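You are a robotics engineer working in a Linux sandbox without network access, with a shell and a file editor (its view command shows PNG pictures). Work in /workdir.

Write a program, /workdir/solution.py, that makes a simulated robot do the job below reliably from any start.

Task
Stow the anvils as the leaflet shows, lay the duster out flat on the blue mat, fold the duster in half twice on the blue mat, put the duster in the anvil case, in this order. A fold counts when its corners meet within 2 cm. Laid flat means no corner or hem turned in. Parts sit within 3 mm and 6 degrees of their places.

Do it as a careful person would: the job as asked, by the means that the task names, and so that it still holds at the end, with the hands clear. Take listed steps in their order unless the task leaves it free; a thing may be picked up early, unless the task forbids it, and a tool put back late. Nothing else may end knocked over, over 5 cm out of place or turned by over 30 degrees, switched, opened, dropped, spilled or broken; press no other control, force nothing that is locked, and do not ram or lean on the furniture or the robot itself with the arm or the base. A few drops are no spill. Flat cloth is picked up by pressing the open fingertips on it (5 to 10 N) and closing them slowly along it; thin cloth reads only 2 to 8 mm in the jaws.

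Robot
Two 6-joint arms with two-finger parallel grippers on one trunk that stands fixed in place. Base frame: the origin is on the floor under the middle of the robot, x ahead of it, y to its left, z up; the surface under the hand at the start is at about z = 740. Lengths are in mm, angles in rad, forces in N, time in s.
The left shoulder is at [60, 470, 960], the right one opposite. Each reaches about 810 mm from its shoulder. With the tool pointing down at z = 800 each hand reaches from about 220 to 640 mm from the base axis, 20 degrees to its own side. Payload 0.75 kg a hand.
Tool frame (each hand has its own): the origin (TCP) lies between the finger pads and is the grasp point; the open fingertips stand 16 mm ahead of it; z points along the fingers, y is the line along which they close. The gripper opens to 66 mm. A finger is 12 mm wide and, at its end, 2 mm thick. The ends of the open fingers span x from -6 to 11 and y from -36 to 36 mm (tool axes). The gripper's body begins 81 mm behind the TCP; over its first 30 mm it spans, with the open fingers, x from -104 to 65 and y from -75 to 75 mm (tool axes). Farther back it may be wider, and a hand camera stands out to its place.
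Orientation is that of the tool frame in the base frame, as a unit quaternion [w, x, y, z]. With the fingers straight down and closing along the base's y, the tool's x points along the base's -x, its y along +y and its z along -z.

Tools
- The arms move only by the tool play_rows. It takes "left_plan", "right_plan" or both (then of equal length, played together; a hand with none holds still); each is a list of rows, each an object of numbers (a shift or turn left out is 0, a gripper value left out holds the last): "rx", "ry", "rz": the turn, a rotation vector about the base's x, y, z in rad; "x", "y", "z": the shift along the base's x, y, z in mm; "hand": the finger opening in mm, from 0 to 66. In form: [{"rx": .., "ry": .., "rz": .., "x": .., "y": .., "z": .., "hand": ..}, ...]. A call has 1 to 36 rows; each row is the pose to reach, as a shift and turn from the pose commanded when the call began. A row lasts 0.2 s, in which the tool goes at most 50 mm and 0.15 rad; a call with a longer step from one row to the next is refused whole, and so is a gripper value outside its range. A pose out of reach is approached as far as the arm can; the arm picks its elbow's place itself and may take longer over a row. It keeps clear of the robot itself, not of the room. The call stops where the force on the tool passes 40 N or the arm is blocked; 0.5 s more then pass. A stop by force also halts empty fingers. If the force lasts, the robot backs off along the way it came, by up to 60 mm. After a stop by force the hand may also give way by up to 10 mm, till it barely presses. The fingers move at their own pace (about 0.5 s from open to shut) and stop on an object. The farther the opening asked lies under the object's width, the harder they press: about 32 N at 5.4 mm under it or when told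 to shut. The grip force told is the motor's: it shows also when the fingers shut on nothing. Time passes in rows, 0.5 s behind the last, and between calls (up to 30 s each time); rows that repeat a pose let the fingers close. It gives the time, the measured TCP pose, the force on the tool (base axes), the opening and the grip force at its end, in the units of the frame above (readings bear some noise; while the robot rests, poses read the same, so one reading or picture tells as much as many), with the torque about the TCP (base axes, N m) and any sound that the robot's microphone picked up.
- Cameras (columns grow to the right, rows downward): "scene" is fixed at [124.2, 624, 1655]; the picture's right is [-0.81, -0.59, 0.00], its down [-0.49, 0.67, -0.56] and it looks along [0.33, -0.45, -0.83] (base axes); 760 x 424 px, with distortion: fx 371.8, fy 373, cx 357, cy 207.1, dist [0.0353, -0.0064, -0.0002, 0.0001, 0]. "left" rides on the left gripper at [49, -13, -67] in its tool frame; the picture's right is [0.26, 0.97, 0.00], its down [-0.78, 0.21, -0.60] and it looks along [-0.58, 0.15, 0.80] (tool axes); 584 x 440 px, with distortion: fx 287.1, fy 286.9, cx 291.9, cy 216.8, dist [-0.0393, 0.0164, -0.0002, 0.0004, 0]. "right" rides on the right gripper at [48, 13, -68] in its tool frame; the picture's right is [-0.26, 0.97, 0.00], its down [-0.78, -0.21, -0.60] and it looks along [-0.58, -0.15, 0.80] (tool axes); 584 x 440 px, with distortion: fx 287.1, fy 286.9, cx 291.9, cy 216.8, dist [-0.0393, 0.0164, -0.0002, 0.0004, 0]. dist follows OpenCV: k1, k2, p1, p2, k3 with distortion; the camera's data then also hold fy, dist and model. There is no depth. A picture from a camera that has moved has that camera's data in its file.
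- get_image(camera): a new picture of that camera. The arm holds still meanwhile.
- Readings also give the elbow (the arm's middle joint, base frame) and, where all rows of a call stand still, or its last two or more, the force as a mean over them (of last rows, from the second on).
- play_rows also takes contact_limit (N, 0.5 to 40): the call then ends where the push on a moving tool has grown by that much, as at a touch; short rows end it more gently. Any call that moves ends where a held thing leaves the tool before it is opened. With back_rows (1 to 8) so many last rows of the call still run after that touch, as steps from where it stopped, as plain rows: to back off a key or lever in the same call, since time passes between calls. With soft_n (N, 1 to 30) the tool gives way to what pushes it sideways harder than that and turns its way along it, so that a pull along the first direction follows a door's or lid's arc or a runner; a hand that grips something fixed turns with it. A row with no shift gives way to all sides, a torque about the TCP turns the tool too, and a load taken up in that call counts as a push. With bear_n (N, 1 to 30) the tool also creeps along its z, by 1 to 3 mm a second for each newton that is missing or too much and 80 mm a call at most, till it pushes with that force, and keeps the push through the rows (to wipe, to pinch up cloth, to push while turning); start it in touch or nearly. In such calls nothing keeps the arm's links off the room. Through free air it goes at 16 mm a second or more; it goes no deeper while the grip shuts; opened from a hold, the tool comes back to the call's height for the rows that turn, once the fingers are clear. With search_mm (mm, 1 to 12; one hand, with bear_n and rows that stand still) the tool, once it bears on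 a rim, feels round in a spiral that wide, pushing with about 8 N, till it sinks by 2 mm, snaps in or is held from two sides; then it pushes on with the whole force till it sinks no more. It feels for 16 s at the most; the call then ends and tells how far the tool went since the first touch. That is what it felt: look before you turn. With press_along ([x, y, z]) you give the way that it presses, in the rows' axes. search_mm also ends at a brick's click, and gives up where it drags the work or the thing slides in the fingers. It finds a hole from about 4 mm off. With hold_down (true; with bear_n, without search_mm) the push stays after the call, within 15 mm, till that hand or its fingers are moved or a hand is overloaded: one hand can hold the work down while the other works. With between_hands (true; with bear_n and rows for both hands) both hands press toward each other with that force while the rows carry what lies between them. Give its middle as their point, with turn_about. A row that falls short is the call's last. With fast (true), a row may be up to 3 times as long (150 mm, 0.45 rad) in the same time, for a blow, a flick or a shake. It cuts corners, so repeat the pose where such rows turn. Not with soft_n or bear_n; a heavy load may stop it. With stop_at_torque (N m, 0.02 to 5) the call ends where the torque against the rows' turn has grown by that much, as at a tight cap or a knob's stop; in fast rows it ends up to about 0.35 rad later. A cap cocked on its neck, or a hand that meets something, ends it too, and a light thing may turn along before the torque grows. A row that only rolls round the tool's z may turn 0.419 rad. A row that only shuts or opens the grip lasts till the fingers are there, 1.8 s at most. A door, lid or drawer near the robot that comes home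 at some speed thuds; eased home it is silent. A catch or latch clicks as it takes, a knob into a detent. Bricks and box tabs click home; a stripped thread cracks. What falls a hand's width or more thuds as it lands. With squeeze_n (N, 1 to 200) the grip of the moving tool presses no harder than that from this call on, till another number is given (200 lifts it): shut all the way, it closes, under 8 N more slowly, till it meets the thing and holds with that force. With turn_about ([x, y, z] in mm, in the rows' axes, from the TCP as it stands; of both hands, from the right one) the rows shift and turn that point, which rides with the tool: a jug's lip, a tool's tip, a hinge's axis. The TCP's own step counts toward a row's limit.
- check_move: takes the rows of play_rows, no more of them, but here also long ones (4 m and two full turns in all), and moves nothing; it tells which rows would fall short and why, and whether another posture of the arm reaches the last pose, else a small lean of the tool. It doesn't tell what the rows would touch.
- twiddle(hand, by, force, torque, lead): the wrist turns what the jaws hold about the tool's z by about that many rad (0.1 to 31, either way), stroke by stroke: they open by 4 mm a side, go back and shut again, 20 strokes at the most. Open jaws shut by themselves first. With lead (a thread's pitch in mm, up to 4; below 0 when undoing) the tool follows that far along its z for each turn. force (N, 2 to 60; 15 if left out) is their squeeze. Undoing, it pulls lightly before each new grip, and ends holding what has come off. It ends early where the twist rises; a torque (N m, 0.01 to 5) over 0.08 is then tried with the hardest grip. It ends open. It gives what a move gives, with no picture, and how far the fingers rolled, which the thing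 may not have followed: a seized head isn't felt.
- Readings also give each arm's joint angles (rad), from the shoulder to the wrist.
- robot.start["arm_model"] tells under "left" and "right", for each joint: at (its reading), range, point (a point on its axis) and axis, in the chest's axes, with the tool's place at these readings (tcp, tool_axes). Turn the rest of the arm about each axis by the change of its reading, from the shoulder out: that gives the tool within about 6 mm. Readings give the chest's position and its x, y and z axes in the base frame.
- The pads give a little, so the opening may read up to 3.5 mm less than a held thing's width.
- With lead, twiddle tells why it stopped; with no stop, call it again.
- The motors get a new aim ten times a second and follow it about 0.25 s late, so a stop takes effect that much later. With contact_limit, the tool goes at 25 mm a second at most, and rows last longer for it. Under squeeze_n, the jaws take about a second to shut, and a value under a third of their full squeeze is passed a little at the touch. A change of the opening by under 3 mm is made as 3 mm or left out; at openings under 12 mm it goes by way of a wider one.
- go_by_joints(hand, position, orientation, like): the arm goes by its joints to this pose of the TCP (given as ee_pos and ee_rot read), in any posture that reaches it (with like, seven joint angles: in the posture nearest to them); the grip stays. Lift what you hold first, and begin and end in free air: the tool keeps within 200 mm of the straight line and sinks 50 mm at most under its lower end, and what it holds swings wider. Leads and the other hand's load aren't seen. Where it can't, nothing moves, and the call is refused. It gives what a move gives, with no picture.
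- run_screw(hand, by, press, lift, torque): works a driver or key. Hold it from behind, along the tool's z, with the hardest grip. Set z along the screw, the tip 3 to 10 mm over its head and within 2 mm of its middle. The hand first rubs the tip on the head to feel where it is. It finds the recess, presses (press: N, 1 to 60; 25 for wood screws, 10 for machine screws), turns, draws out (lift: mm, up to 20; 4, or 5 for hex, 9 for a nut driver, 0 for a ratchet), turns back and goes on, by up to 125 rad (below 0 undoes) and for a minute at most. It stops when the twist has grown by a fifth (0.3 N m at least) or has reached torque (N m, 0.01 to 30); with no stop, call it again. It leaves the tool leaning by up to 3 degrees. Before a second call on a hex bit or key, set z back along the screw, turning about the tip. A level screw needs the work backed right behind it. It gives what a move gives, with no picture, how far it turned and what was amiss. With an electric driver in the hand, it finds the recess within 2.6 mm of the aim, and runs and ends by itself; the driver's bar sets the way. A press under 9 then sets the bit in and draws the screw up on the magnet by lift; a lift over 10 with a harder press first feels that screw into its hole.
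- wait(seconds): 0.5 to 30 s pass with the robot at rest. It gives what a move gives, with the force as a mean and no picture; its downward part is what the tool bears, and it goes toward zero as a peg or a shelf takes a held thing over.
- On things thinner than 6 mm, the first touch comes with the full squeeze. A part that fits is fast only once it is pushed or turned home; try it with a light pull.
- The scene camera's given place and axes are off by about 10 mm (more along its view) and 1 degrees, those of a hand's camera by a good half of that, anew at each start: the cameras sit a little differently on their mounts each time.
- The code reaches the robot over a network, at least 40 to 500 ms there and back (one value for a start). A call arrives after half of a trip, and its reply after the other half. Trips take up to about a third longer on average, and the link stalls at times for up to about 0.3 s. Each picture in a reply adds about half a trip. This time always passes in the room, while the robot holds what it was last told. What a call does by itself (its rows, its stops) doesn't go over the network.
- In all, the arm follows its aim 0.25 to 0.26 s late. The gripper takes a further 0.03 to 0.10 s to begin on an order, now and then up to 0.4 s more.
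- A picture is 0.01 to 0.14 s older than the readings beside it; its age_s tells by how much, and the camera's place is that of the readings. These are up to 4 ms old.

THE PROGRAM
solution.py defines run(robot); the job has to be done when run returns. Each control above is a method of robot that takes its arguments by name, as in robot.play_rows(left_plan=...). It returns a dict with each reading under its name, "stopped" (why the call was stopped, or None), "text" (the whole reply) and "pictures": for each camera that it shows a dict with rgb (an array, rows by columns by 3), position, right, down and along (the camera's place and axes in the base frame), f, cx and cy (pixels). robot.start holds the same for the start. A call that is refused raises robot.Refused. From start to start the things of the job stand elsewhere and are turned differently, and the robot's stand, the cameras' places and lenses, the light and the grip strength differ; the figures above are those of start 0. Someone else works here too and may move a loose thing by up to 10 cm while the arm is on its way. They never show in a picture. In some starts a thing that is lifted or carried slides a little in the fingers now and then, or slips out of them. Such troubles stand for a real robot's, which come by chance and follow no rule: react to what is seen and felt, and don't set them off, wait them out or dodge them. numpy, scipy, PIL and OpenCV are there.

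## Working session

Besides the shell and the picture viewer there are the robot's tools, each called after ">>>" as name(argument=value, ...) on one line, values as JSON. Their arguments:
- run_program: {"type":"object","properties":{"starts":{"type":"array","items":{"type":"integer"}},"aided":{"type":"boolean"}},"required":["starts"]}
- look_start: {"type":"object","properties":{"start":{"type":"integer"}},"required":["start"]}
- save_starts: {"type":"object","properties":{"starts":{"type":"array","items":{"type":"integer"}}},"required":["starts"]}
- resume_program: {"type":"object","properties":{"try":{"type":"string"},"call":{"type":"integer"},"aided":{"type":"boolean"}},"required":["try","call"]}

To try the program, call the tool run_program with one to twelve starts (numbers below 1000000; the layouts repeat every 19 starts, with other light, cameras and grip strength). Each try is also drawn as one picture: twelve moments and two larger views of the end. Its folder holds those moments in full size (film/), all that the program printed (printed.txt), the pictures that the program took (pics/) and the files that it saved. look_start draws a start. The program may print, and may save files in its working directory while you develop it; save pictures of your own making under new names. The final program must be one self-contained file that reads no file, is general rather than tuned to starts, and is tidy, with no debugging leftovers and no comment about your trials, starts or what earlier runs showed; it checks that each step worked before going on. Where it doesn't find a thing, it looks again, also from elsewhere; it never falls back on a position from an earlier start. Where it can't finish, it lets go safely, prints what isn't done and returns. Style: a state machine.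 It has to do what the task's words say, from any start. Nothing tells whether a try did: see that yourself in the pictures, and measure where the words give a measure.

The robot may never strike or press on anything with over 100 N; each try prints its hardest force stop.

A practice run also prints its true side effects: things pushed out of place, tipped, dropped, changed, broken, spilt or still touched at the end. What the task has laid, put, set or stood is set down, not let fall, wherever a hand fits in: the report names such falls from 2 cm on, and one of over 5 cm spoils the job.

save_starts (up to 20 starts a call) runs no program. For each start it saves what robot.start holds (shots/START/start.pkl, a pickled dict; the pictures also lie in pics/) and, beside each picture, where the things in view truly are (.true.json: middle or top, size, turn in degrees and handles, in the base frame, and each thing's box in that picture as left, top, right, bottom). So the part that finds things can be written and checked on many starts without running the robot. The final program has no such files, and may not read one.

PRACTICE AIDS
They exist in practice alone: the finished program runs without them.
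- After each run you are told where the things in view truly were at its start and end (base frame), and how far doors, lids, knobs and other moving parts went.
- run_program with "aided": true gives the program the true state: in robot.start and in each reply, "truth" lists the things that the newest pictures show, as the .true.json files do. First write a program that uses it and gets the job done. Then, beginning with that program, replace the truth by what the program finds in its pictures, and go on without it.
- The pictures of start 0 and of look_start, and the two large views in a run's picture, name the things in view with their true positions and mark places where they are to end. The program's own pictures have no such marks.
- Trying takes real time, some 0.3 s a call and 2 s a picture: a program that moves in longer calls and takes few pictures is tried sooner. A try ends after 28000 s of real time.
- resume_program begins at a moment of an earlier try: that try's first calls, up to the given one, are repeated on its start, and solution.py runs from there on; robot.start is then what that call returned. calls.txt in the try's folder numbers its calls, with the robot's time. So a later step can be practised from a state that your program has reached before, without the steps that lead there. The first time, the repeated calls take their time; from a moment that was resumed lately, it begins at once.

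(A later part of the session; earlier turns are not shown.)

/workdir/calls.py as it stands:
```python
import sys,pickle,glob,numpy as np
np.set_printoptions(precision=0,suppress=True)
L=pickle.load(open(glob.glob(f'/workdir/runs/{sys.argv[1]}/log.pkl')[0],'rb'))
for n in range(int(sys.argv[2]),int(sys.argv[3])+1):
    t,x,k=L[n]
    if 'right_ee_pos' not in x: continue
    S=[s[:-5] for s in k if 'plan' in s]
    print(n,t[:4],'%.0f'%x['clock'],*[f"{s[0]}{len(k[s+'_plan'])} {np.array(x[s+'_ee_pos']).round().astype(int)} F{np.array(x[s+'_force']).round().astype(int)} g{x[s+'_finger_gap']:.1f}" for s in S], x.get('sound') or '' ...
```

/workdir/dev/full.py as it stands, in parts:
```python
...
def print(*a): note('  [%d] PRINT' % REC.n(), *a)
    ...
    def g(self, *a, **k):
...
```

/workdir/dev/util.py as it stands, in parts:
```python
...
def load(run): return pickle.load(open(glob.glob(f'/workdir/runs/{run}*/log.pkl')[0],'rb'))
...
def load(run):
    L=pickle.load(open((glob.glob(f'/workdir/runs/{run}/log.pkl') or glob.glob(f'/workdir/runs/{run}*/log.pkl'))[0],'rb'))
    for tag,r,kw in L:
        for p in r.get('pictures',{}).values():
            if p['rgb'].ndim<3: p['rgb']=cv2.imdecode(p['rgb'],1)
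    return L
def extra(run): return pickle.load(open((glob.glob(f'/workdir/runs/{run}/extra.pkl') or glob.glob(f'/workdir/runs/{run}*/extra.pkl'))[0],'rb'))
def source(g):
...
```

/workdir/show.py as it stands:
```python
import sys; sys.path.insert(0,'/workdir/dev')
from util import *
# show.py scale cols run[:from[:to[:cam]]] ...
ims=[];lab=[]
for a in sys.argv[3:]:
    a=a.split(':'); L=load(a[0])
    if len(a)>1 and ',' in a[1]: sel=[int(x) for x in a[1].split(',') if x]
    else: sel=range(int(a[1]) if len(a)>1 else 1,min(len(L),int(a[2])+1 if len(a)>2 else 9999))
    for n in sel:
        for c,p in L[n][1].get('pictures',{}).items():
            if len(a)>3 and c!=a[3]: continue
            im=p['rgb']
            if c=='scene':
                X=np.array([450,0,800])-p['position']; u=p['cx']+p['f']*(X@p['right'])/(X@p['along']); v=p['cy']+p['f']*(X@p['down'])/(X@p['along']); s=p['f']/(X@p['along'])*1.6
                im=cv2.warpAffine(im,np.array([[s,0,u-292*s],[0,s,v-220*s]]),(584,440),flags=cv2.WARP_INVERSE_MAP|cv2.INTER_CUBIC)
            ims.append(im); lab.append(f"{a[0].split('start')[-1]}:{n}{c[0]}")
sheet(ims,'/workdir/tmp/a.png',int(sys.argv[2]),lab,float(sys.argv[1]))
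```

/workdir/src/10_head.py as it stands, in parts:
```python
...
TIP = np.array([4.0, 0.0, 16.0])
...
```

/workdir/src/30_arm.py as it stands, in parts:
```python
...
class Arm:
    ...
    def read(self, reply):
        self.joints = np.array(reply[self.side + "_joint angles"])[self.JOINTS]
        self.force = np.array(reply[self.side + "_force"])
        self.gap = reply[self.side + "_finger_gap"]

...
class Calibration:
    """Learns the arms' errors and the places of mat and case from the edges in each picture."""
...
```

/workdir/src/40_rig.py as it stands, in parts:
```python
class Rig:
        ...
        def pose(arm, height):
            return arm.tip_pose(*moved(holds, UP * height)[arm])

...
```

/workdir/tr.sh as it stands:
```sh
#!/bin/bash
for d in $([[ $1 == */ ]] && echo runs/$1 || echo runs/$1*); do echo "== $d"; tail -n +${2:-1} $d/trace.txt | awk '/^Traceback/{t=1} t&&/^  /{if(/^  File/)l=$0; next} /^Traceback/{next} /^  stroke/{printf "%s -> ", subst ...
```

View /workdir/tmp/a.png

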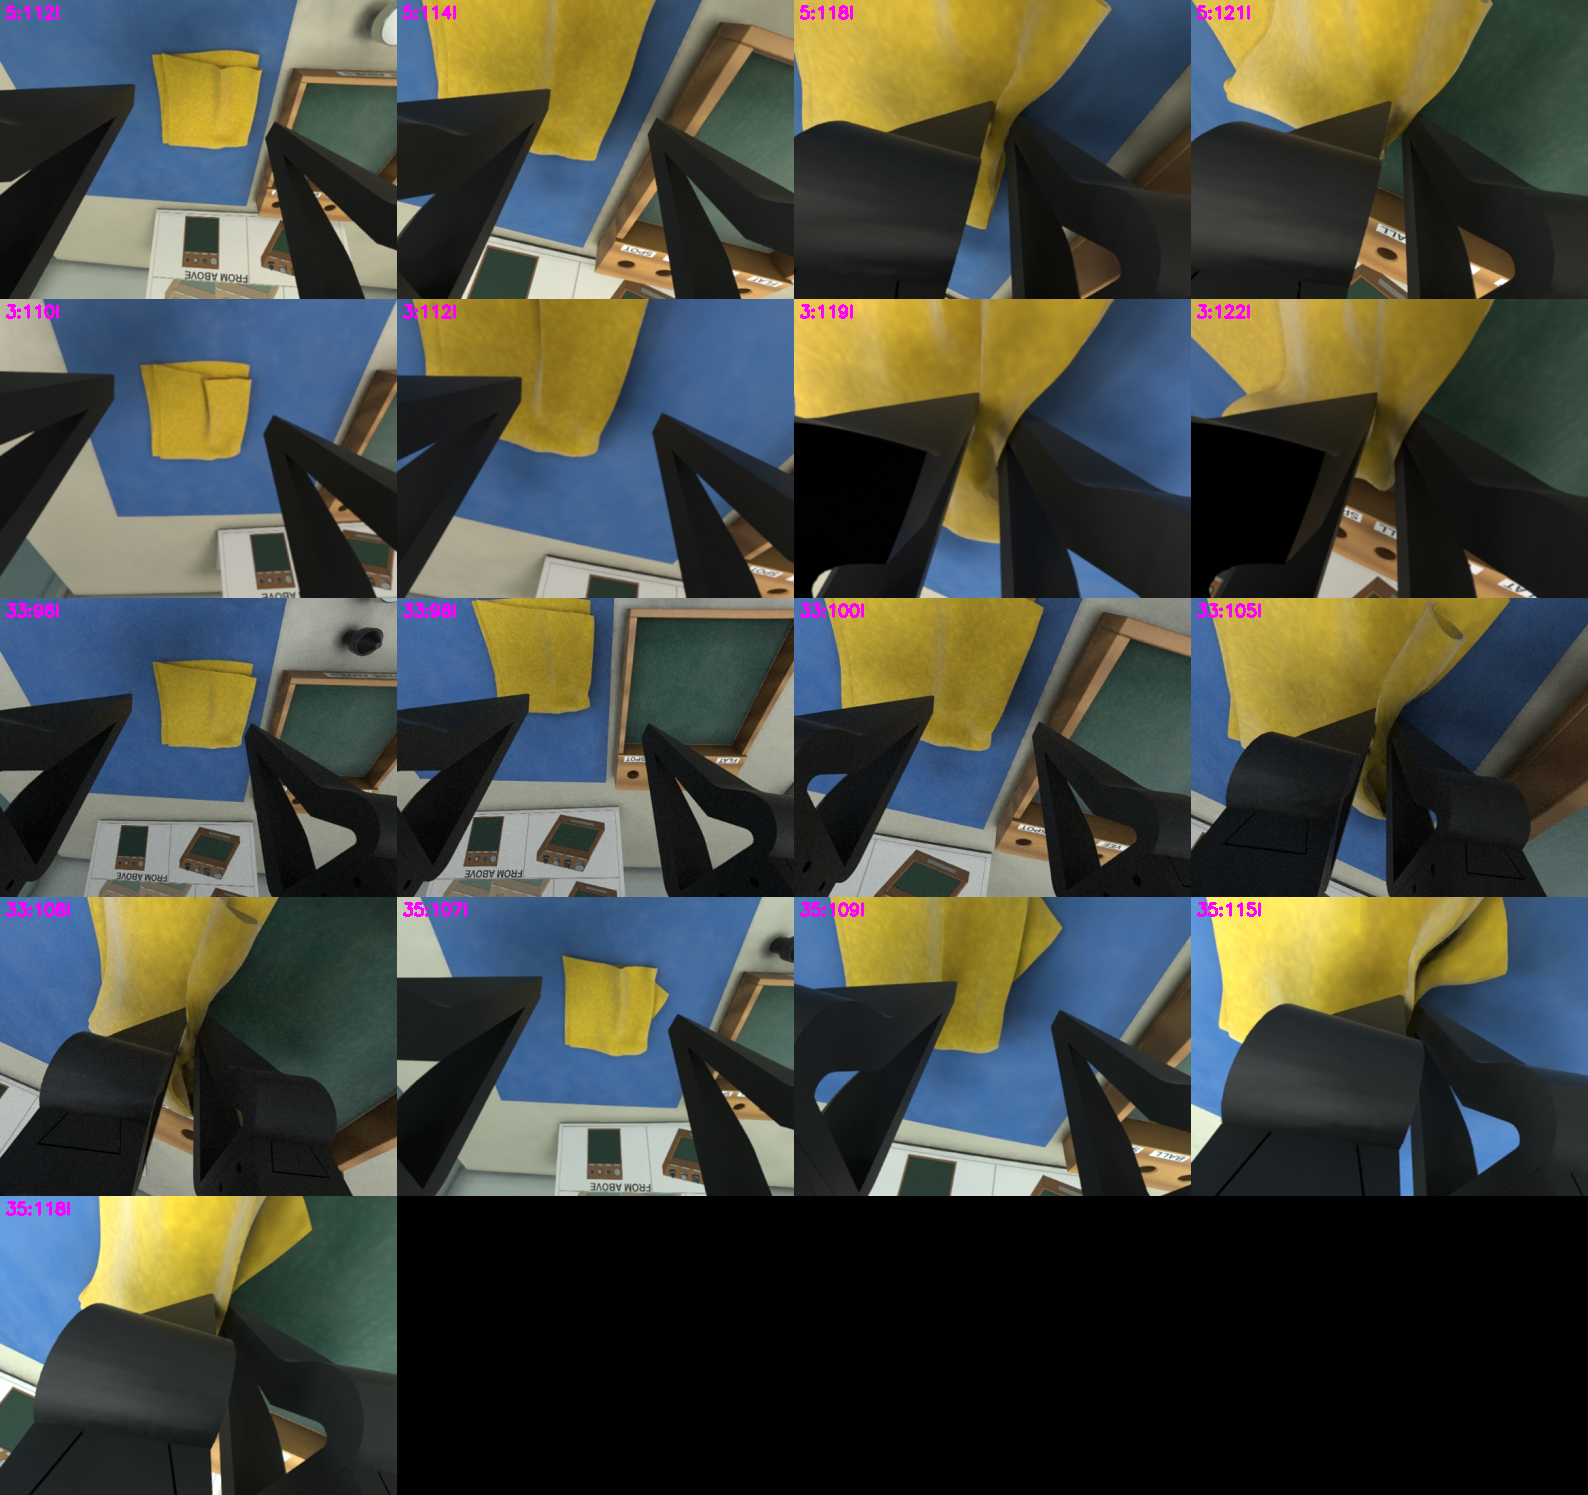

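```bash
cd /workdir; cat dev/skew.py; python dev/skew.py 051; cat lab/sim.py
```

```text
import sys; sys.path.insert(0,'/workdir/dev')
from util import *
source(globals())
ims=[];lab=[]
for d in sorted(sum([glob.glob(f'/workdir/runs/{r}*') for r in sys.argv[1:]],[])):
    d=d.split('/')[-1]; L=load(d); X=extra(d)
    ks=lambda s:[k for k in X if isinstance(k,str) and k.startswith('truth:check_'+s)]
    if not ks('second') or len(ks('first'))>1: continue
    C,T=X[ks('first')[0]]; T2=X[ks('second')[0]][1]; a=int(ks('first')[0].split('@')[1]); b=int(ks('second')[0].split('@')[1])
    n=[n for n in range(a,b) if 'left_plan' in L[n][2] and L[n][2]['left_plan'][-1].get('hand')==0][0]
    m=[n for n in range(a,b) if 'right_plan' in L[n][2] and L[n][2]['right_plan'][-1].get('hand')==0][-1]
    c=Calibration(L[0][1]); c.state[:]=X[max(k for k in X if isinstance(k,int) and k<b+5)]['state']
    def tip(s,n): c.arms[s].read(L[n][1]); return c.arms[s].tip()
    ac=level(T[1]+T[2]-T[0]-T[3]); al=np.cross(UP,ac); M=T.mean(0); M[2]=742; F=np.c_[ac,al,UP]
    w=[n for n in range(a,b) if L[n][0]=='wait'][0]
    print(d[9:],'R',(tip('right',m)-M)@F,'L',(tip('left',n)-M)@F,'hang',(tip('left',w)-tip('right',w)),'g%.1f'%L[n][1]['left_finger_gap'],'B-A',(T2[2]-T2[3])[:2].round(),'C-D',(T2[1]-T2[0])[:2].round())
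    for k in range(w,w+5):
        for cam,p in L[k][1].get('pictures',{}).items():
            if cam!='scene': ims.append(p['rgb'][:260]); lab.append(d[9:]+cam[0])
sheet(ims,'/workdir/tmp/a.png',4,lab,0.6)
12 R [ 2.9 -2.4  4.7] L [-2.8 92.   8.2] hang [-0.3 90.9  4.6] g2.1 B-A [ 9. 50.] C-D [36. -4.]
16 R [2.8 3.8 4.3] L [ 0.7 98.4  8.2] hang [ 0.3 96.1  4.8] g3.5 B-A [-1. -1.] C-D [11.  4.]
22 R [2.5 3.  5.7] L [ 2.7 97.4  8.2] hang [ 1.3 98.4  3. ] g6.5 B-A [-1. -5.] C-D [8. 5.]
24 R [2.  3.2 5.2] L [ 0.9 97.   8. ] hang [ 0.2 95.7  0.8] g8.1 B-A [ -1. -17.] C-D [ 13. -10.]
3 R [1.3 2.7 5.5] L [ 1.  97.9  7.4] hang [ 0.9 96.5  2.9] g8.4 B-A [ -0. -17.] C-D [ 15. -15.]
31 R [0.1 4.1 4.4] L [ 1.5 95.9  8.1] hang [ 0.  86.8  3.3] g1.9 B-A [ 1. 10.] C-D [ 8. 16.]
33 R [3.6 1.4 5.3] L [ 2.  95.   8.8] hang [ 1.3 96.6  1.1] g8.7 B-A [  0. -16.] C-D [11. -5.]
35 R [0.7 2.8 3.8] L [ 1.3 94.3 12.2] hang [ 0.2 90.4  2.5] g3.0 B-A [ 2. 16.] C-D [12. 24.]
5 R [4.  4.1 4.9] L [ 0.9 95.9  5.7] hang [-0.8 95.5  2.2] g9.1 B-A [  0. -18.] C-D [ 12. -10.]
6 R [0.3 3.2 3.7] L [-0.9 95.8  8.3] hang [ 0.1 93.2  2.9] g3.1 B-A [0. 1.] C-D [10. 12.]
import os; os.environ['OMP_NUM_THREADS']=os.environ['OPENBLAS_NUM_THREADS']='1'
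import numpy as np, cv2, time, pickle, copy, sys
import scipy.sparse as sp
from scipy.spatial import cKDTree
exec(open('/workdir/src/10_head.py').read())
np.set_printoptions(precision=0, suppress=True, linewidth=200)
N=21; SP=14.0; H=1.2; DT=0.001
ID=np.arange(N*N).reshape(N,N)
def dot(a,b): return np.einsum('ij,ij->i',a,b)
def cross(a,b): return np.c_[a[:,1]*b[:,2]-a[:,2]*b[:,1],a[:,2]*b[:,0]-a[:,0]*b[:,2],a[:,0]*b[:,1]-a[:,1]*b[:,0]]
class Sim:
    def __init__(s, kb=1.0, mu_c=0.3, mu_m=0.6, diag=0, drag=4.0, seed=0, shear=1.0):
        s.kb,s.mu_c,s.mu_m,s.drag,s.shear=kb*9810*SP,mu_c,mu_m,drag,shear
        a,b,c,d=ID[:-1,:-1],ID[1:,:-1],ID[1:,1:],ID[:-1,1:]
        if diag: a,b,c,d=b,c,d,a
        s.T=np.r_[np.dstack([a,b,c]).reshape(-1,3),np.dstack([a,c,d]).reshape(-1,3)]
        G=[(ID[k:-1:2],ID[k+1::2]) for k in(0,1)]+[(ID[:,k:-1:2],ID[:,k+1::2]) for k in(0,1)]+[(a[k::2],c[k::2]) for k in(0,1)]
        s.G=[(i.ravel(),j.ravel(),SP*(1 if k<4 else 2**.5),1 if k<4 else shear) for k,(i,j) in enumerate(G)]
        s.E=np.vstack([np.c_[g[0],g[1]] for g in s.G]); op={}
        for t in s.T:
            for k in range(3): op[t[k],t[(k+1)%3]]=t[(k+2)%3]
        s.B=np.array([(i,j,op[i,j],op[j,i]) for i,j in s.E if (i,j) in op and (j,i) in op]); s.th=np.zeros(len(s.B))
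        s.SB=sp.csr_matrix((np.ones(s.B.size),(s.B.T.ravel(),np.arange(s.B.size))),(N*N,s.B.size))
        s.rng=np.random.default_rng(seed); g=(np.arange(N)-10)*SP
        s.x=np.c_[np.repeat(g,N),np.tile(g,N),H/2+s.rng.random(N*N)*0.05]; s.v=0*s.x; s.n=0; s.pins={}; s.pose={}; s.xb=None; s.floor=None; s.fing={}; s.boxes=[]; s.bx=[]
        s.S=sp.vstack([sp.identity(N*N)]+[sp.csr_matrix((np.tile([u,1-u],len(s.E)),s.E.ravel(),np.arange(len(s.E)+1)*2),(len(s.E),N*N)) for u in(.2,.4,.6,.8)]).tocsr()
    def P(s): return s.x.reshape(N,N,3)
    def corners(s): P=s.P(); return np.array([P[0,0],P[-1,0],P[-1,-1],P[0,-1]])  # D C B A
    def vt(s,I):
        p,a,b,c=(s.x[I[:,k]] for k in range(4)); u,v,w=b-a,c-a,p-a
        uu,uv,vv,wu,wv=dot(u,u),dot(u,v),dot(v,v),dot(w,u),dot(w,v); D=uu*vv-uv*uv
        bb,cc=(vv*wu-uv*wv)/D,(uu*wv-uv*wu)/D; W=np.c_[1-bb-cc,bb,cc]; ins=W.min(1)>-0.02; W=np.maximum(W,0); W/=W.sum(1)[:,None]
        return np.c_[np.ones(len(I)),-W],w-W[:,1:2]*u-W[:,2:]*v,ins
    def ee(s,I):
        p,q,a,b=(s.x[I[:,k]] for k in range(4)); u,v,r=q-p,b-a,p-a
        A,E,F,C,Bb=dot(u,u),dot(v,v),dot(v,r),dot(u,r),dot(u,v)
        t1=np.clip((Bb*F-C*E+5)/(A*E-Bb*Bb+10),0,1); t2=np.clip((Bb*t1+F)/E,0,1); t1=np.clip((Bb*t2-C)/A,0,1)
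        return np.c_[1-t1,t1,t2-1,-t2],r+t1[:,None]*u-t2[:,None]*v,np.ones(len(I),bool)
    def broad(s):
        x=s.x; m=cKDTree(x).sparse_distance_matrix(cKDTree(x[s.T].mean(1)),13,output_type='ndarray'); I=np.c_[m['i'],s.T[m['j']]]; I=I[(I[:,:1]!=I[:,1:]).all(1)]
        s.VT=I[length(s.vt(I)[1])<5.5]
        pr=cKDTree(x[s.E].mean(1)).query_pairs(17,output_type='ndarray'); I=np.c_[s.E[pr[:,0]],s.E[pr[:,1]]]
        I=I[(I[:,0]!=I[:,2])&(I[:,0]!=I[:,3])&(I[:,1]!=I[:,2])&(I[:,1]!=I[:,3])]; s.EE=I[length(s.ee(I)[1])<5.5]; s.xb=x.copy()
    def narrow(s):
        if s.xb is None or abs(s.x-s.xb).max()>3: s.broad()
        W,r,ok=(np.concatenate(z) for z in zip(s.vt(s.VT),s.ee(s.EE))); I=np.r_[s.VT,s.EE]; d=np.sqrt(dot(r,r)); ok&=d<H+1.2
        I,W,s.nrm=I[ok],W[ok],r[ok]/(d[ok,None]+1e-9); s.W=sp.csr_matrix((W.ravel(),I.ravel(),np.arange(len(I)+1)*4),(len(I),N*N)); s.WT=s.W.T.tocsr(); s.A=abs(s.W); s.AT=abs(s.WT); s.xn=s.x.copy()
    def bend(s):
        a,b,c,d=(s.x[s.B[:,k]] for k in range(4)); e=b-a; n1,n2=cross(e,c-a),cross(d-a,e); L=np.sqrt(dot(e,e))
        th=np.arctan2(dot(cross(n2,n1),e)/L,dot(n1,n2)); dth=wrap(th-s.th); s.th=s.th+dth
        g1,g2=n1*(L/dot(n1,n1))[:,None],n2*(L/dot(n2,n2))[:,None]; t1,t2=(dot(c-a,e)/L**2)[:,None],(dot(d-a,e)/L**2)[:,None]
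        k=(-s.kb*(L/SP)**2*(s.th+2.0*dth))[:,None]; g1,g2=g1*k,g2*k
        s.f=s.SB@np.r_[-(1-t1)*g1-(1-t2)*g2,-t1*g1-t2*g2,g1,g2]; s.f[:,2]-=9810
    def step(s,idx,tgt,w):
        if s.n%3==0: s.bend()
        if s.n==0 or abs(s.x-s.xn).max()>0.6: s.narrow()
        s.n+=1; x0=s.x; x=x0+np.clip(s.v*(1-s.drag*DT)+s.f*DT,-600,600)*DT; x[idx]=tgt
        for (i,j,L,k),(wi,wj) in zip(s.G,w):
            xi,xj=x[i],x[j]; d=xj-xi; d*=(k-k*L/np.sqrt(dot(d,d)))[:,None]; x[i]=xi+wi*d; x[j]=xj-wj*d
        for _ in range(3*(s.W.shape[0]>0)):
            x[idx]=tgt
            r=s.W@x; pen=np.maximum(H-dot(r,s.nrm),0); act=pen>0
            if act.any():
                t=r-s.W@x0; t-=dot(t,s.nrm)[:,None]*s.nrm; t*=np.minimum(1,s.mu_c*pen/(np.sqrt(dot(t,t))+1e-9))[:,None]
                x+=s.WT@((np.minimum(pen,0.15)[:,None]*s.nrm-t)*(1/np.maximum(s.A@(s.AT@act.astype(float)),1))[:,None])
        for S,ST,A,AT,p,ax,vel in s.fing.values():
            q=S@x; o=(q-p-vel*(s.n-s.n0))@ax; D=np.c_[abs(o[:,0])-7+0.15*o[:,2],-o[:,1],o[:,1]-2+0.35*o[:,2],o[:,2]]; k=D.argmax(1); pen=np.maximum(H/2-D.max(1),0); act=pen>0
            if act.any():
                n=np.array([[1,0,.15],[0,-1,0],[0,.94,.33],[0,0,1.]])[k]; n[:,0]*=np.sign(o[:,0]); n=n@ax.T; t=q-S@x0-vel; t-=dot(t,n)[:,None]*n; t*=np.minimum(1,1.0*pen/(np.sqrt(dot(t,t))+1e-9))[:,None]
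                x+=ST@((np.minimum(pen,0.3)[:,None]*n-t)*(1/np.maximum(A@(AT@act.astype(float)),0.6))[:,None])
        for S,ST,lo,hi in s.bx:
            q=S@x; D=np.c_[lo-q,q-hi]; k=D.argmax(1); pen=np.maximum(H/2-D.max(1),0); act=pen>0
            if act.any():
                n=np.r_[-np.eye(3),np.eye(3)][k]; t=q-S@x0; t-=dot(t,n)[:,None]*n; t*=np.minimum(1,s.mu_m*pen/(np.sqrt(dot(t,t))+1e-9))[:,None]
                x+=ST@((np.minimum(pen,0.3)[:,None]*n-t)*(1/np.maximum(S@(ST@act.astype(float)),0.6))[:,None])
        fl=H/2 if s.floor is None else s.floor(x)+H/2
        pen=np.maximum(fl-x[:,2],0); t=(x-x0)[:,:2]; x[:,:2]-=t*np.minimum(1,s.mu_m*pen/(np.sqrt(dot(t,t))+1e-9))[:,None]; x[:,2]+=pen
        x[idx]=tgt; s.v=(x-x0)/DT; s.x=x
    def hold(s,h,nodes,point,axes):
        nodes=np.ravel(nodes); s.pose[h]=(np.array(point,float),axes); s.pins[h]=(nodes,(s.x[nodes]-point)@axes)
    def go(s,t,local={},fing=None,**to):
        n=max(1,int(t/DT/10)); idx=np.concatenate([p[0] for p in s.pins.values()]+[np.zeros(0,int)]); m=np.ones(N*N); m[idx]=0
        w=[((m[i]/(m[i]+m[j]+1e-9))[:,None],(m[j]/(m[i]+m[j]+1e-9))[:,None]) for i,j,_,_ in s.G]
        def at(u):
            o=[np.zeros((0,3))]
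            for h,(_,loc) in s.pins.items(): p,ax=between(s.pose[h],to.get(h,s.pose[h]),u); o.append((loc+(local.get(h,loc)-loc)*u)@ax.T+p)
            return np.vstack(o)
        a=at(0)
        for k in range(1,n+1):
            b=at(k/n); s.fing={}; s.n0=s.n
            s.bx=[]
            for lo,hi in s.boxes:
                S=s.S[np.flatnonzero(box_distance(s.S@s.x,lo,hi)<5)]
                if S.shape[0]: s.bx.append((S,S.T.tocsr(),lo,hi))
            if fing:
                Q=s.S@s.x
                for sg in(1,-1):
                    pp=[]
                    for u in((k-1)/n,k/n): p,ax=between(*fing,u); pp.append(p+sg*ax[:,1]*(fing[0][2]+(fing[1][2]-fing[0][2])*u)/2)
                    ax=ax*[1,sg,1]; o=(Q-pp[0])@ax; S=s.S[np.flatnonzero((abs(o[:,0])<20)&(o[:,1]>-6)&(o[:,1]<25)&(o[:,2]<6))]
                    if S.shape[0]: ST=S.T.tocsr(); s.fing[sg]=(S,ST,S,ST,pp[0],ax,(pp[1]-pp[0])/10)
            for u in range(1,11): s.step(idx,a+(b-a)*(u/10),w)
            a=b
        s.pose.update(to)
        for h in local: s.pins[h]=(s.pins[h][0],local[h])
    def by(s,v,speed=100,rot=(0,0,0)):
        v=np.array(v,float); s.go(max(length(v)/speed,length(np.array(rot))/1.5),**{h:(s.pose[h][0]+v,turn(rot)@s.pose[h][1]) for h in s.pins})
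    def pinch(s,**H_):
        """each hand: (nodes under finger a, nodes under finger b, gap); then clamps what lies between the pads"""
        loc={}
        for h,(a,b,gap) in H_.items():
            a,b=np.ravel(a),np.ravel(b); pa,pb=s.x[a].mean(0),s.x[b].mean(0); y=level(pb-pa); s.hold(h,np.r_[a,b],at_height((pa+pb)/2,0),np.c_[np.cross(y,UP),y,UP])
            l=s.pins[h][1].copy(); l[:,2]=np.minimum(l[:,2],2.0); loc[h]=l
        s.go(0.2,local=loc)
        for h,(a,b,gap) in H_.items():
            l=loc[h].copy(); l[:,1]=np.sign(l[:,1])*np.where((l[:,2]<1.2)&(l[:,2].max()>1.2),H/2+.1,gap/2); loc[h]=l
            o=(s.x-s.pose[h][0])@s.pose[h][1]; near=(abs(o[:,1])<8)&(abs(o[:,0])<45)&(o[:,2]>l[:,2].min()-0.6); s.v[near,2]+=200
        s.go(0.3,local=loc); s.go(0.1)
        for h,(a,b,gap) in H_.items():
            o=(s.x-s.pose[h][0])@s.pose[h][1]; l=loc[h]; ins=(abs(o[:,1])<gap/2+1)&(o[:,0]>l[:,0].min()-5)&(o[:,0]<l[:,0].max()+5)&(o[:,2]>6)
            s.hold(h,np.union1d(s.pins[h][0],np.flatnonzero(ins)),*s.pose[h])
    def clamp(s,h,p,ax,gap=50,end=6):
        s.go(0.6,fing=((p+UP*40,ax,gap),(p,ax,gap))); s.go(0.4,fing=((p,ax,gap),(p,ax,end)))
        o=(s.x-p)@ax; n=np.flatnonzero((abs(o[:,0])<9-0.15*o[:,2])&(abs(o[:,1])<end/2+1)&(o[:,2]<0)); s.hold(h,n,p,ax); return [(int(i//N),int(i%N)) for i in n]
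    def release(s,t=0.7): s.pins={}; s.go(t)
    def draw(s,az=180,el=35,size=260,span=260,c=None,text=''):
        V=s.x; c=(V.min(0)+V.max(0))/2 if c is None else np.array(c)
        e=np.array([np.cos(az*DEG)*np.cos(el*DEG),np.sin(az*DEG)*np.cos(el*DEG),np.sin(el*DEG)]); r=unit(np.cross(UP,toward(az*DEG))); u=np.cross(e,r)
        S=size*2; W=np.c_[(V-c)@r,-(V-c)@u]*S/span+S/2; Z=(V-c)@e
        im=np.full((S,S,3),(170,120,80),np.uint8); zb=np.full((S,S),-1e9)
        for t in s.T:
            p=W[t]; lo=np.clip(p.min(0).astype(int),0,S); hi=np.clip(p.max(0).astype(int)+2,0,S); M=np.r_[p.T,[[1,1,1]]]
            if (hi<=lo).any() or abs(np.linalg.det(M))<1e-3: continue
            X,Y=np.meshgrid(np.arange(lo[0],hi[0]),np.arange(lo[1],hi[1])); B=np.dstack([X,Y,1+0*X])@np.linalg.inv(M).T; z=B@Z[t]
            sl=np.s_[lo[1]:hi[1],lo[0]:hi[0]]; ok=(B.min(-1)>=-0.01)&(z>zb[sl]); n=unit(np.cross(V[t[1]]-V[t[0]],V[t[2]]-V[t[0]]))
            q=((t//N).mean()>10)*1+((t%N).mean()>10)*2
            col=np.array([(90,90,255),(90,230,90),(255,130,255),(230,230,230)][q])*(0.45+0.55*abs(n@unit(e+UP+0.5*r)))*(1 if n@e>0 else 0.8)
            im[sl][ok]=(col*np.where(B.min(-1)<0.04,0.8,1)[...,None])[ok]; zb[sl][ok]=z[ok]
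        for nodes,_ in s.pins.values():
            for p in W[nodes].astype(int): cv2.circle(im,tuple(p.tolist()),3,(0,0,0),-1)
        im=cv2.resize(im,(size,size),interpolation=cv2.INTER_AREA); cv2.putText(im,str(text),(3,12),0,0.4,(0,255,255),1); return im
def sheet(ims,cols,name='/workdir/tmp/a.png'):
    ims=list(ims)+[0*ims[0]]*(-len(ims)%cols); cv2.imwrite(name,np.vstack([np.hstack(ims[i:i+cols]) for i in range(0,len(ims),cols)]))
S1=((165,146),(135,116),(85,72),(35,30),(0,9)); S2=((230,140),(155,106),(105,68),(55,28),(25,12),(0,9))
def sweep(s,way,path,speed=100):
    for (b0,z0),(b1,z1) in zip(path,path[1:]): s.by(np.array(way)*(b0-b1)+UP*(z1-z0),speed=speed)
def fold1(s):
    s.pinch(l=(ID[1,9],ID[1,11],1.4),r=(ID[19,9],ID[19,11],1.4)); s.by((0,0,146),130); s.go(0.5); sweep(s,(0,1,0),S1); s.release(); C=s.corners()
    return 'D-A',C[0]-C[3],'C-B',C[1]-C[2],'top',s.P()[...,2].max().round(),'mid',s.P()[10,0]-s.P()[10,-1]
def pmap(f,jobs):
    from multiprocessing import Pool
    with Pool(2) as p: return p.map(f,jobs,1)

def first(**k):
    f='/workdir/lab/c_%s.pkl'%'_'.join(f'{a}{b}' for a,b in k.items()); s=Sim(**k)
    if os.path.exists(f): s.x,s.th=pickle.load(open(f,'rb'))
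    else: fold1(s); pickle.dump((s.x,s.th),open(f,'wb'))
    return s
def say(*a):
    import re; print(re.sub(r' +',' ',re.sub(r'\.(?=[ \]])','',' '.join(map(str,a)))).replace('[ ','['),flush=True)
def result(s): C=s.corners(); return ('DCB-A',*(C[:3]-C[3])[:,:2],'MAX',round(cdist(C,C).max()),'M',(s.P()[0,10]-s.P()[20,10])[:2])

LA,RA=tool_axes(-np.pi/2,29*DEG),tool_axes(np.pi/2,27*DEG)
def add_case(s,cx,cy):
    s.boxes=[(np.array(lo)+[cx,cy,-742],np.array(hi)+[cx,cy,-742]) for lo,hi in CASE_BOXES]
    s.floor=lambda x:6.0*((abs(x[:,0]-cx)<134)&(abs(x[:,1]-cy)<100))
def second(**k):
    f='/workdir/lab/d_%s.pkl'%'_'.join(f'{a}{b}' for a,b in k.items()); s=first(**k)
    if os.path.exists(f): s.x,s.th=pickle.load(open(f,'rb'))
    else:
        s.pinch(l=(ID[9,[8,12]],ID[11,[8,12]],4.6),r=(ID[9,[1,19]],ID[11,[1,19]],4.6)); s.by((0,0,140),130); s.go(0.5); sweep(s,(1,0,0),S2); s.release(); pickle.dump((s.x,s.th),open(f,'wb'))
    P=s.P(); s.x=(s.x-at_height(s.x.mean(0),0))@turn(UP*heading(P[9,5]-P[0,5])); s.xb=None; s.n=0
    return s
KS=[dict(kb=2.3,diag=0),dict(kb=2.3,diag=1),dict(kb=1.8,diag=0,mu_c=0.6,mu_m=0.9),dict(kb=1.8,diag=1,mu_c=0.6,mu_m=0.9)]
def small(R,n=170): return [cv2.resize(i,(n,n),interpolation=cv2.INTER_AREA) for i in sum(R,[])]
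```

View /workdir/tmp/a.png

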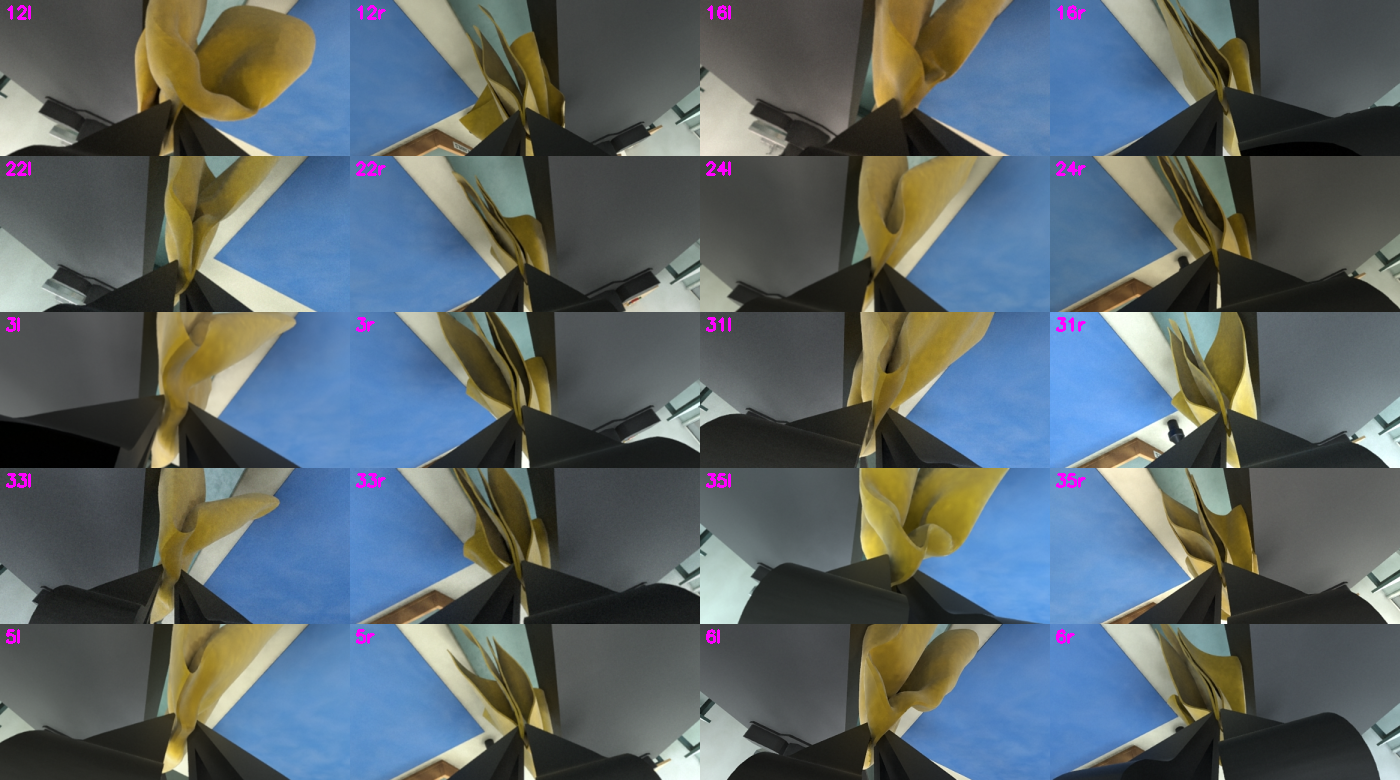

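```bash
cd /workdir; python calls.py 051_start25 57 73 | cut -c1-150; python calls.py 051_start12 82 96 | cut -c1-150; python show.py 0.62 4 051_start25:54:77 051_start12:77:100; ls runs/051_start25/film
```

```text
58 play 120 r7 [ 273   32 1071] F[-2 -5  0] g65.9 
60 play 124 r14 [548 -91 817] F[-6 -4  3] g36.0 
61 play 128 l18 [301 -88 821] F[-4 13  2] g36.0 
63 play 131 r8 [548 -90 761] F[-14 -11   7] g36.0 l8 [301 -87 763] F[-5 17  6] g35.8 
64 play 132 r1 [549 -90 761] F[-12  -9   8] g36.0 l1 [301 -88 762] F[-5 18  7] g35.8 
65 play 133 l1 [301 -89 762] F[-1  5  8] g35.8 
66 play 134 r1 [549 -90 761] F[-14 -10  10] g36.0 
67 play 140 r2 [552 -89 761] F[-9 -8  9] g1.0 l2 [301 -90 762] F[-3  8  7] g3.0 
68 play 142 r7 [551 -91 800] F[ 2  0 -6] g0.8 l7 [301 -88 801] F[ 1 -4 -7] g2.7 
69 play 145 r14 [ 561 -212  905] F[16 10 -1] g0.8 l14 [ 313 -197  898] F[-3 11  2] g2.7 
70 wait 147 
71 play 152 r20 [559 -49 768] F[18 16 -6] g0.8 l20 [314 -43 770] F[  5 -16  -6] g2.7 
72 play 153 r1 [560 -49 769] F[17 16 -5] g39.8 l1 [314 -43 770] F[ 2 -5 -6] g39.7 
73 play 155 r6 [559 -49 830] F[ 1  1 -6] g39.8 l6 [314 -43 831] F[ 1 -1 -7] g39.7 
83 play 184 r12 [552 -93 811] F[-15 -11   1] g35.7 
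84 play 188 l18 [310 -84 819] F[-4 17  2] g35.6 
86 play 191 r8 [554 -94 760] F[-4 -3  4] g35.7 l8 [309 -83 763] F[-2  5  4] g35.6 
87 play 192 r1 [554 -94 759] F[3 2 7] g35.7 l1 [310 -84 762] F[ 0 -3  8] g35.8 
88 play 193 r1 [555 -94 759] F[-8 -8  9] g35.7 
89 play 194 l1 [310 -84 762] F[ 1 -6 12] g35.8 
90 play 200 r2 [556 -93 759] F[-7 -6  8] g2.6 l2 [311 -84 763] F[ 3 -8  9] g4.1 
91 play 203 r7 [555 -92 798] F[ 3  4 -7] g2.4 l7 [313 -82 803] F[ 3 -9 -7] g2.3 
92 play 206 r14 [ 561 -212  905] F[15 10  0] g2.4 l14 [ 322 -194  894] F[-3 15  2] g2.3 
93 wait 208 
94 play 213 r20 [560 -49 769] F[19 17 -5] g2.5 l20 [322 -40 771] F[  5 -15  -5] g2.3 
95 play 216 r1 [559 -50 770] F[-12 -12   0] g39.5 l1 [322 -40 772] F[ 2 -6 -5] g40.3 
96 play 218 r6 [559 -48 832] F[-1 -2 -5] g39.5 l6 [321 -40 833] F[ 1 -4 -6] g40.3 
00_0s.png
01_18s.png
02_38s.png
03_61s.png
04_80s.png
05_96s.png
06_111s.png
07_131s.png
08_162s.png
09_191s.png
10_227s.png
11_263s.png
```

View /workdir/tmp/a.png

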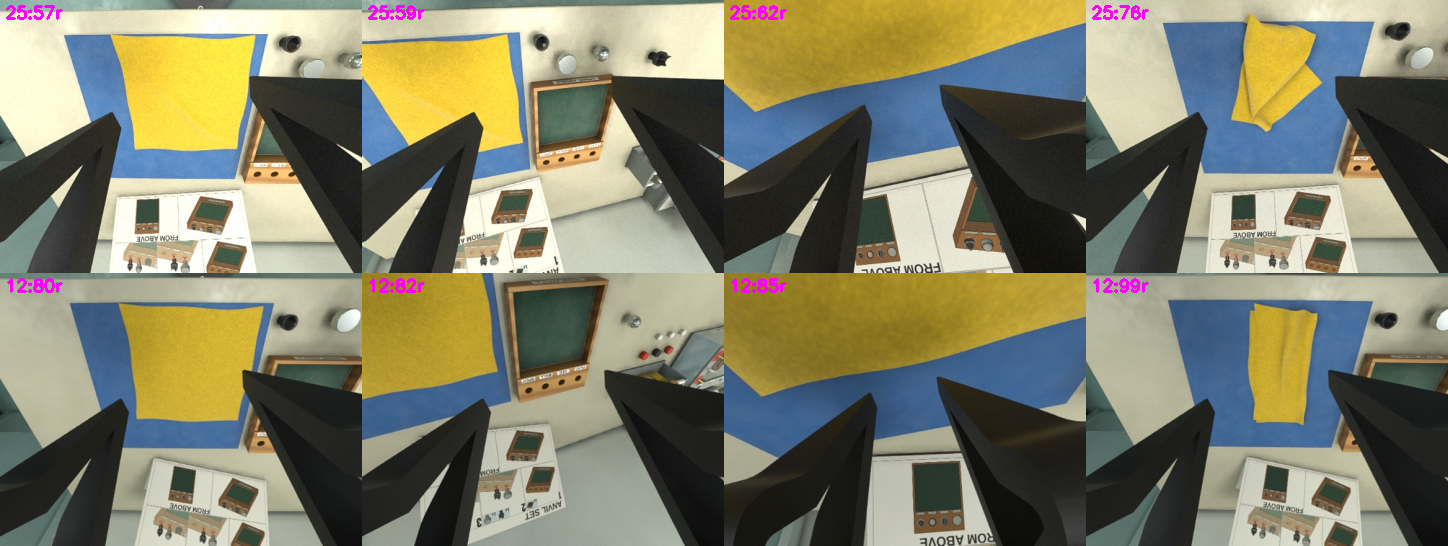

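```bash
cd /workdir; cat > tmp/q.py <<'E'
import pickle,glob,numpy as np
G=[]
for d in sorted(glob.glob('/workdir/runs/04[6-9]*')+glob.glob('/workdir/runs/05*')):
    try: L=pickle.load(open(d+'/log.pkl','rb'))
    except Exception: continue
    for n,(t,r,k) in enumerate(L):
        for s in('left','right'):
            p=k.get(s+'_plan')
            if p and p[-1].get('hand')==0:
                nx=[x for x in L[n+1:n+4] if s+'_finger_gap' in x[1] and x[0].startswith('play')]
                G.append((len(p)==2,round(r[s+'_finger_gap'],1),round(nx[0][1][s+'_finger_gap'],1) if nx else -1,d[14:],n,s,r[s+'_grasp_force']))
from collections import Counter
print('air',sorted(Counter(g[1] for g in G if not g[0] and g[1]<2).items()))
print('pinch',sorted(Counter(g[1] for g in G if g[0] and g[1]<3).items()))
print([g[1:] for g in G if g[0] and (0.5<g[1]<2.0 or 0.5<g[2]<2.0)])
E
python tmp/q.py; grep -l "layout 1 " runs/04*/trace.txt runs/05*/trace.txt; ls runs | grep "start1$" | tail -3
```

```text
air [(0.0, 305)]
pinch [(0.0, 15), (1.0, 1), (1.2, 2), (1.5, 2), (1.6, 2), (1.8, 2), (1.9, 4), (2.0, 11), (2.1, 17), (2.2, 14), (2.3, 17), (2.4, 21), (2.5, 2), (2.6, 11), (2.7, 7), (2.8, 5), (2.9, 9)]
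[(1.9, 1.9, '048_start11', 99, 'left', 32.8), (1.5, -1, '048_start13', 118, 'left', 24.1), (1.6, -1, '048_start16', 144, 'left', 21.4), (1.2, -1, '048_start17', 135, 'left', 32.8), (1.9, 1.9, '048_start5', 80, 'left', 22.7), (1.2, 1.2, '049_start17', 19, 'right', 32.9), (1.5, 1.5, '049_start9', 122, 'left', 32.8), (2.2, 1.9, '050_start11', 98, 'left', 32.5), (1.8, -1, '050_start14', 91, 'right', 33.0), (2.0, 1.6, '050_start17', 18, 'right', 32.6), (1.8, -1, '050_start3', 87, 'right', 33.0), (2.2, 1.9, '051_start24', 60, 'left', 27.7), (1.0, 0.8, '051_start25', 67, 'right', 0.9), (1.6, 1.6, '051_start25', 81, 'right', 32.5), (2.1, 1.9, '051_start25', 99, 'right', 11.3), (1.9, 1.9, '051_start25', 118, 'right', 33.4), (1.9, 49.8, '051_start31', 71, 'left', 22.9)]
037_start1
043_start1
044_start1
```

```bash
cd /workdir; cat > tmp/q.py <<'E'
import pickle,glob,numpy as np
L=pickle.load(open('/workdir/runs/051_start25/log.pkl','rb'))
for n in (66,67,68,69,70,71): print(n,L[n][1]['clock'],[(L[n][1][s+'_finger_gap'],L[n][1][s+'_grasp_force']) for s in('left','right')])
print(L[67][1]['text'][:420])
for d in sorted(glob.glob('/workdir/runs/051*')):
    L=pickle.load(open(d+'/log.pkl','rb')); o=[]
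    for n,(t,r,k) in enumerate(L):
        for s in('left','right'):
            p=k.get(s+'_plan')
            if p and p[-1].get('hand')==0 and r[s+'_finger_gap']>0:
                nx=[x for x in L[n+1:n+6] if s+'_finger_gap' in x[1]][0][1]
                o.append('%s%.1f/%.0f>%.0f'%(s[0],r[s+'_finger_gap'],r[s+'_grasp_force'],nx[s+'_grasp_force']))
    print(d[23:],*o[:7])
E
python tmp/q.py; ./tr.sh 044_start1/ | head -12
```

```text
66 133.8 [(35.8, 0.1), (36.0, 0.0)]
67 139.7 [(3.0, 5.2), (1.0, 0.9)]
68 141.8 [(2.7, 4.1), (0.8, 0.0)]
69 145.3 [(2.7, 3.9), (0.8, 0.0)]
70 147.0 [(2.7, 4.2), (0.8, 0.1)]
71 151.8 [(2.7, 4.2), (0.8, 0.0)]
clock: 139.7
left_ee_pos: [301.1, -89.6, 762.3]
left_ee_rot: [0.218, 0.029, 0.976, 0.01]
left_force: [-2.6, 8.0, 7.0]
left_mean force: [-2.42, 9.51, 7.16]
left_moment: [-0.12, -0.07, -0.07]
left_finger_gap: 3.0
left_grasp_force: 5.2
left_joint angles: [1.3, 1.129, 0.0, 0.749, -0.461, 1.185, 1.4]
left_elbow: [139.0, 184.0, 1034.1]
right_ee_pos: [551.9, -89.2, 760.7]
right_ee_rot: [0.119, 0.011, 0.993, 0.0]
right_force
12 l4.1/4>22 r2.6/9>9 r4.6/5>21 l2.1/22>0 l3.2/6>6 l6.7/15>14
14 l2.4/13>13 r2.1/25>26 r2.8/7>5 r2.8/34>33 l2.1/6>0 l2.4/6>5 l4.9/23>32
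16 l3.2/5>5 r2.6/7>7 r3.5/21>21 l3.5/5>5 l3.2/19>19
22 l2.7/3>2 r2.1/26>26 r3.6/26>26 l6.5/17>26 l3.8/7>6
24 l2.2/28>28 r2.2/28>28 r3.3/28>28 l8.1/27>27 l7.0/6>28
25 l3.0/5>4 r1.0/1>0 r1.6/32>33 r2.1/11>11 r1.9/33>33
3 l2.1/24>24 r2.1/27>27 r2.4/33>33 l8.4/26>26 l8.8/32>31
31 l2.3/23>24 r2.7/8>9 r3.0/23>23 l1.9/23>0 l3.4/5>5 l3.4/23>23
33 l3.1/6>6 r3.4/3>22 r3.1/23>23 l8.7/23>23 l6.2/18>15
35 l2.0/33>33 r2.0/32>32 r3.6/33>33 l3.0/33>33 l4.0/11>9
5 l4.3/7>3 r2.9/5>5 r3.4/23>23 l9.1/23>23 l8.5/16>13
6 l8.2/4>22 r2.0/33>33 r3.7/33>33 l3.1/33>33 l8.2/6>29
== runs/044_start1/
layout 1
9 flat [351 361] 62.3 [485 -356] 1 t1 
14 lift_corners check_flat
31 flat [390 382] 70.2 [447 -271] -4 t15 
l [-122 124] 43@133 c0 -> 35 smooth_duster check_flat
41 flat [381 378] 68.9 [413 -239] -9 t13 
48 smooth_duster tow_duster
r [122 73] 20@19 c76 -> 53 flat [379 381] 68.1 [445 -231] -5 t17 
l [-123 125] 45@132 c76 -> 57 smooth_duster check_flat
64 flat [377 373] 67.6 [431 -222] -6 t17 
69 smooth_duster tow_duster
```

```bash
cd /workdir; cat > dev/scoop.py <<'E'
import sys; sys.path.insert(0,'/workdir/dev')
from util import *
source(globals())
for d in sorted(sum([glob.glob(f'/workdir/runs/{r}*') for r in sys.argv[1:]],[])):
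    d=d.split('/')[-1]; L=pickle.load(open(f'/workdir/runs/{d}/log.pkl','rb')); X=extra(d)
    ks=lambda s:[k for k in X if isinstance(k,str) and k.startswith('truth:check_'+s)]
    if not ks('stowed'): continue
    T2=X[ks('second')[-1]][1]; T3=X[ks('stowed')[0]][1]; a=int(ks('second')[-1].split('@')[1])
    n=[n for n in range(a,len(L)) if 'left_plan' in L[n][2] and L[n][2]['left_plan'][-1].get('hand')==0][0]
    c=Calibration(X.get('start') or L[0][1]); c.state[:]=X[max(k for k in X if isinstance(k,int) and k<n)]['state']; A=c.arms['left']
    def tips(n):
        A.read(L[n][1]); p,ax=A.pose(); t=sorted([p+ax@(TIP+[0,s*A.gap/2,0]) for s in(1,-1)],key=lambda t:t[1]); return np.array([t[0][2],t[1][2]])-742
    print(d[:3],d[9:],'in/out',tips(n-1),tips(n),'g%.1f/%.0f'%(A.gap,L[n][1]['left_grasp_force']),'Fz%.0f'%A.force[2],'B-A',(T2[2]-T2[3])[:2].round(),(T3[2]-T3[3])[:2].round())
E
python dev/scoop.py 051 049 | sed 's/\. / /g; s/  */ /g'
```

```text
049 0 in/out [4.8 0.2] [5.5 4.6] g3.1/32 Fz8 B-A [ -3 -12.] [ 1 -17.]
049 11 in/out [6 0.9] [3.5 2.3] g4.1/33 Fz13 B-A [2 6.] [ 8 -5.]
049 12 in/out [7.1 2 ] [6.5 5.6] g3.1/21 Fz8 B-A [ 0 -11.] [ 2 -12.]
049 13 in/out [6.3 1.2] [4.7 3.7] g3.4/7 Fz8 B-A [ 1 -18.] [ 67 -101.]
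049 14 in/out [5.6 0.9] [7.2 6.1] g3.5/11 Fz7 B-A [ 1 -3.] [ 3 -6.]
049 16 in/out [5.9 1 ] [3.5 2.4] g3.8/21 Fz10 B-A [-1 10.] [0 9.]
049 17 in/out [6 1.] [4.1 2 ] g7.4/13 Fz8 B-A [ 0 -16.] [ 3 -21.]
049 2 in/out [6.2 1.1] [5.2 4.2] g3.2/21 Fz7 B-A [-0 2.] [1 2.]
049 3 in/out [ 0.9 -4.1] [-0.2 -0.8] g2.1/22 Fz9 B-A [0 0.] [ 25 -83.]
049 5 in/out [6.5 1.8] [7.6 6.4] g4.0/5 Fz7 B-A [0 0.] [ 0 -4.]
049 6 in/out [5.8 1 ] [4.9 4.1] g2.7/33 Fz8 B-A [ 1 -11.] [ 6 -21.]
049 9 in/out [5.6 0.7] [4.5 3.3] g4.2/10 Fz7 B-A [3 8.] [6 4.]
051 12 in/out [8.4 3.3] [8.5 6.6] g6.7/15 Fz10 B-A [ 9 50.] [127 -62.]
051 14 in/out [6.2 1.3] [9.9 8.4] g4.9/23 Fz11 B-A [-1 14.] [ 1 14.]
051 16 in/out [5.9 1.3] [3.7 2.8] g3.2/19 Fz6 B-A [-1 -1.] [-1 -1.]
051 22 in/out [6 1.4] [8.3 7.2] g3.8/7 Fz9 B-A [-1 -5.] [-66 -9.]
051 24 in/out [5.5 0.9] [4.9 2.9] g7.0/6 Fz7 B-A [ -1 -17.] [ 6 -25.]
051 3 in/out [ 0.6 -4 ] [-1.9 -4.3] g8.8/32 Fz9 B-A [ -0 -17.] [ 71 -94.]
051 31 in/out [6.1 1.4] [4.1 3.1] g3.4/23 Fz8 B-A [ 1 10.] [3 2.]
051 33 in/out [5.8 1 ] [5.4 3.7] g6.2/18 Fz7 B-A [ 0 -16.] [ 4 -23.]
051 35 in/out [6 0.9] [3.9 2.8] g4.0/11 Fz11 B-A [ 2 16.] [3 2.]
051 5 in/out [5.4 0.6] [3.5 1 ] g8.5/16 Fz6 B-A [ 0 -18.] [ 69 -100.]
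051 6 in/out [5.3 0.6] [4.3 1.9] g8.2/6 Fz7 B-A [0 1.] [-1 -1.]
```

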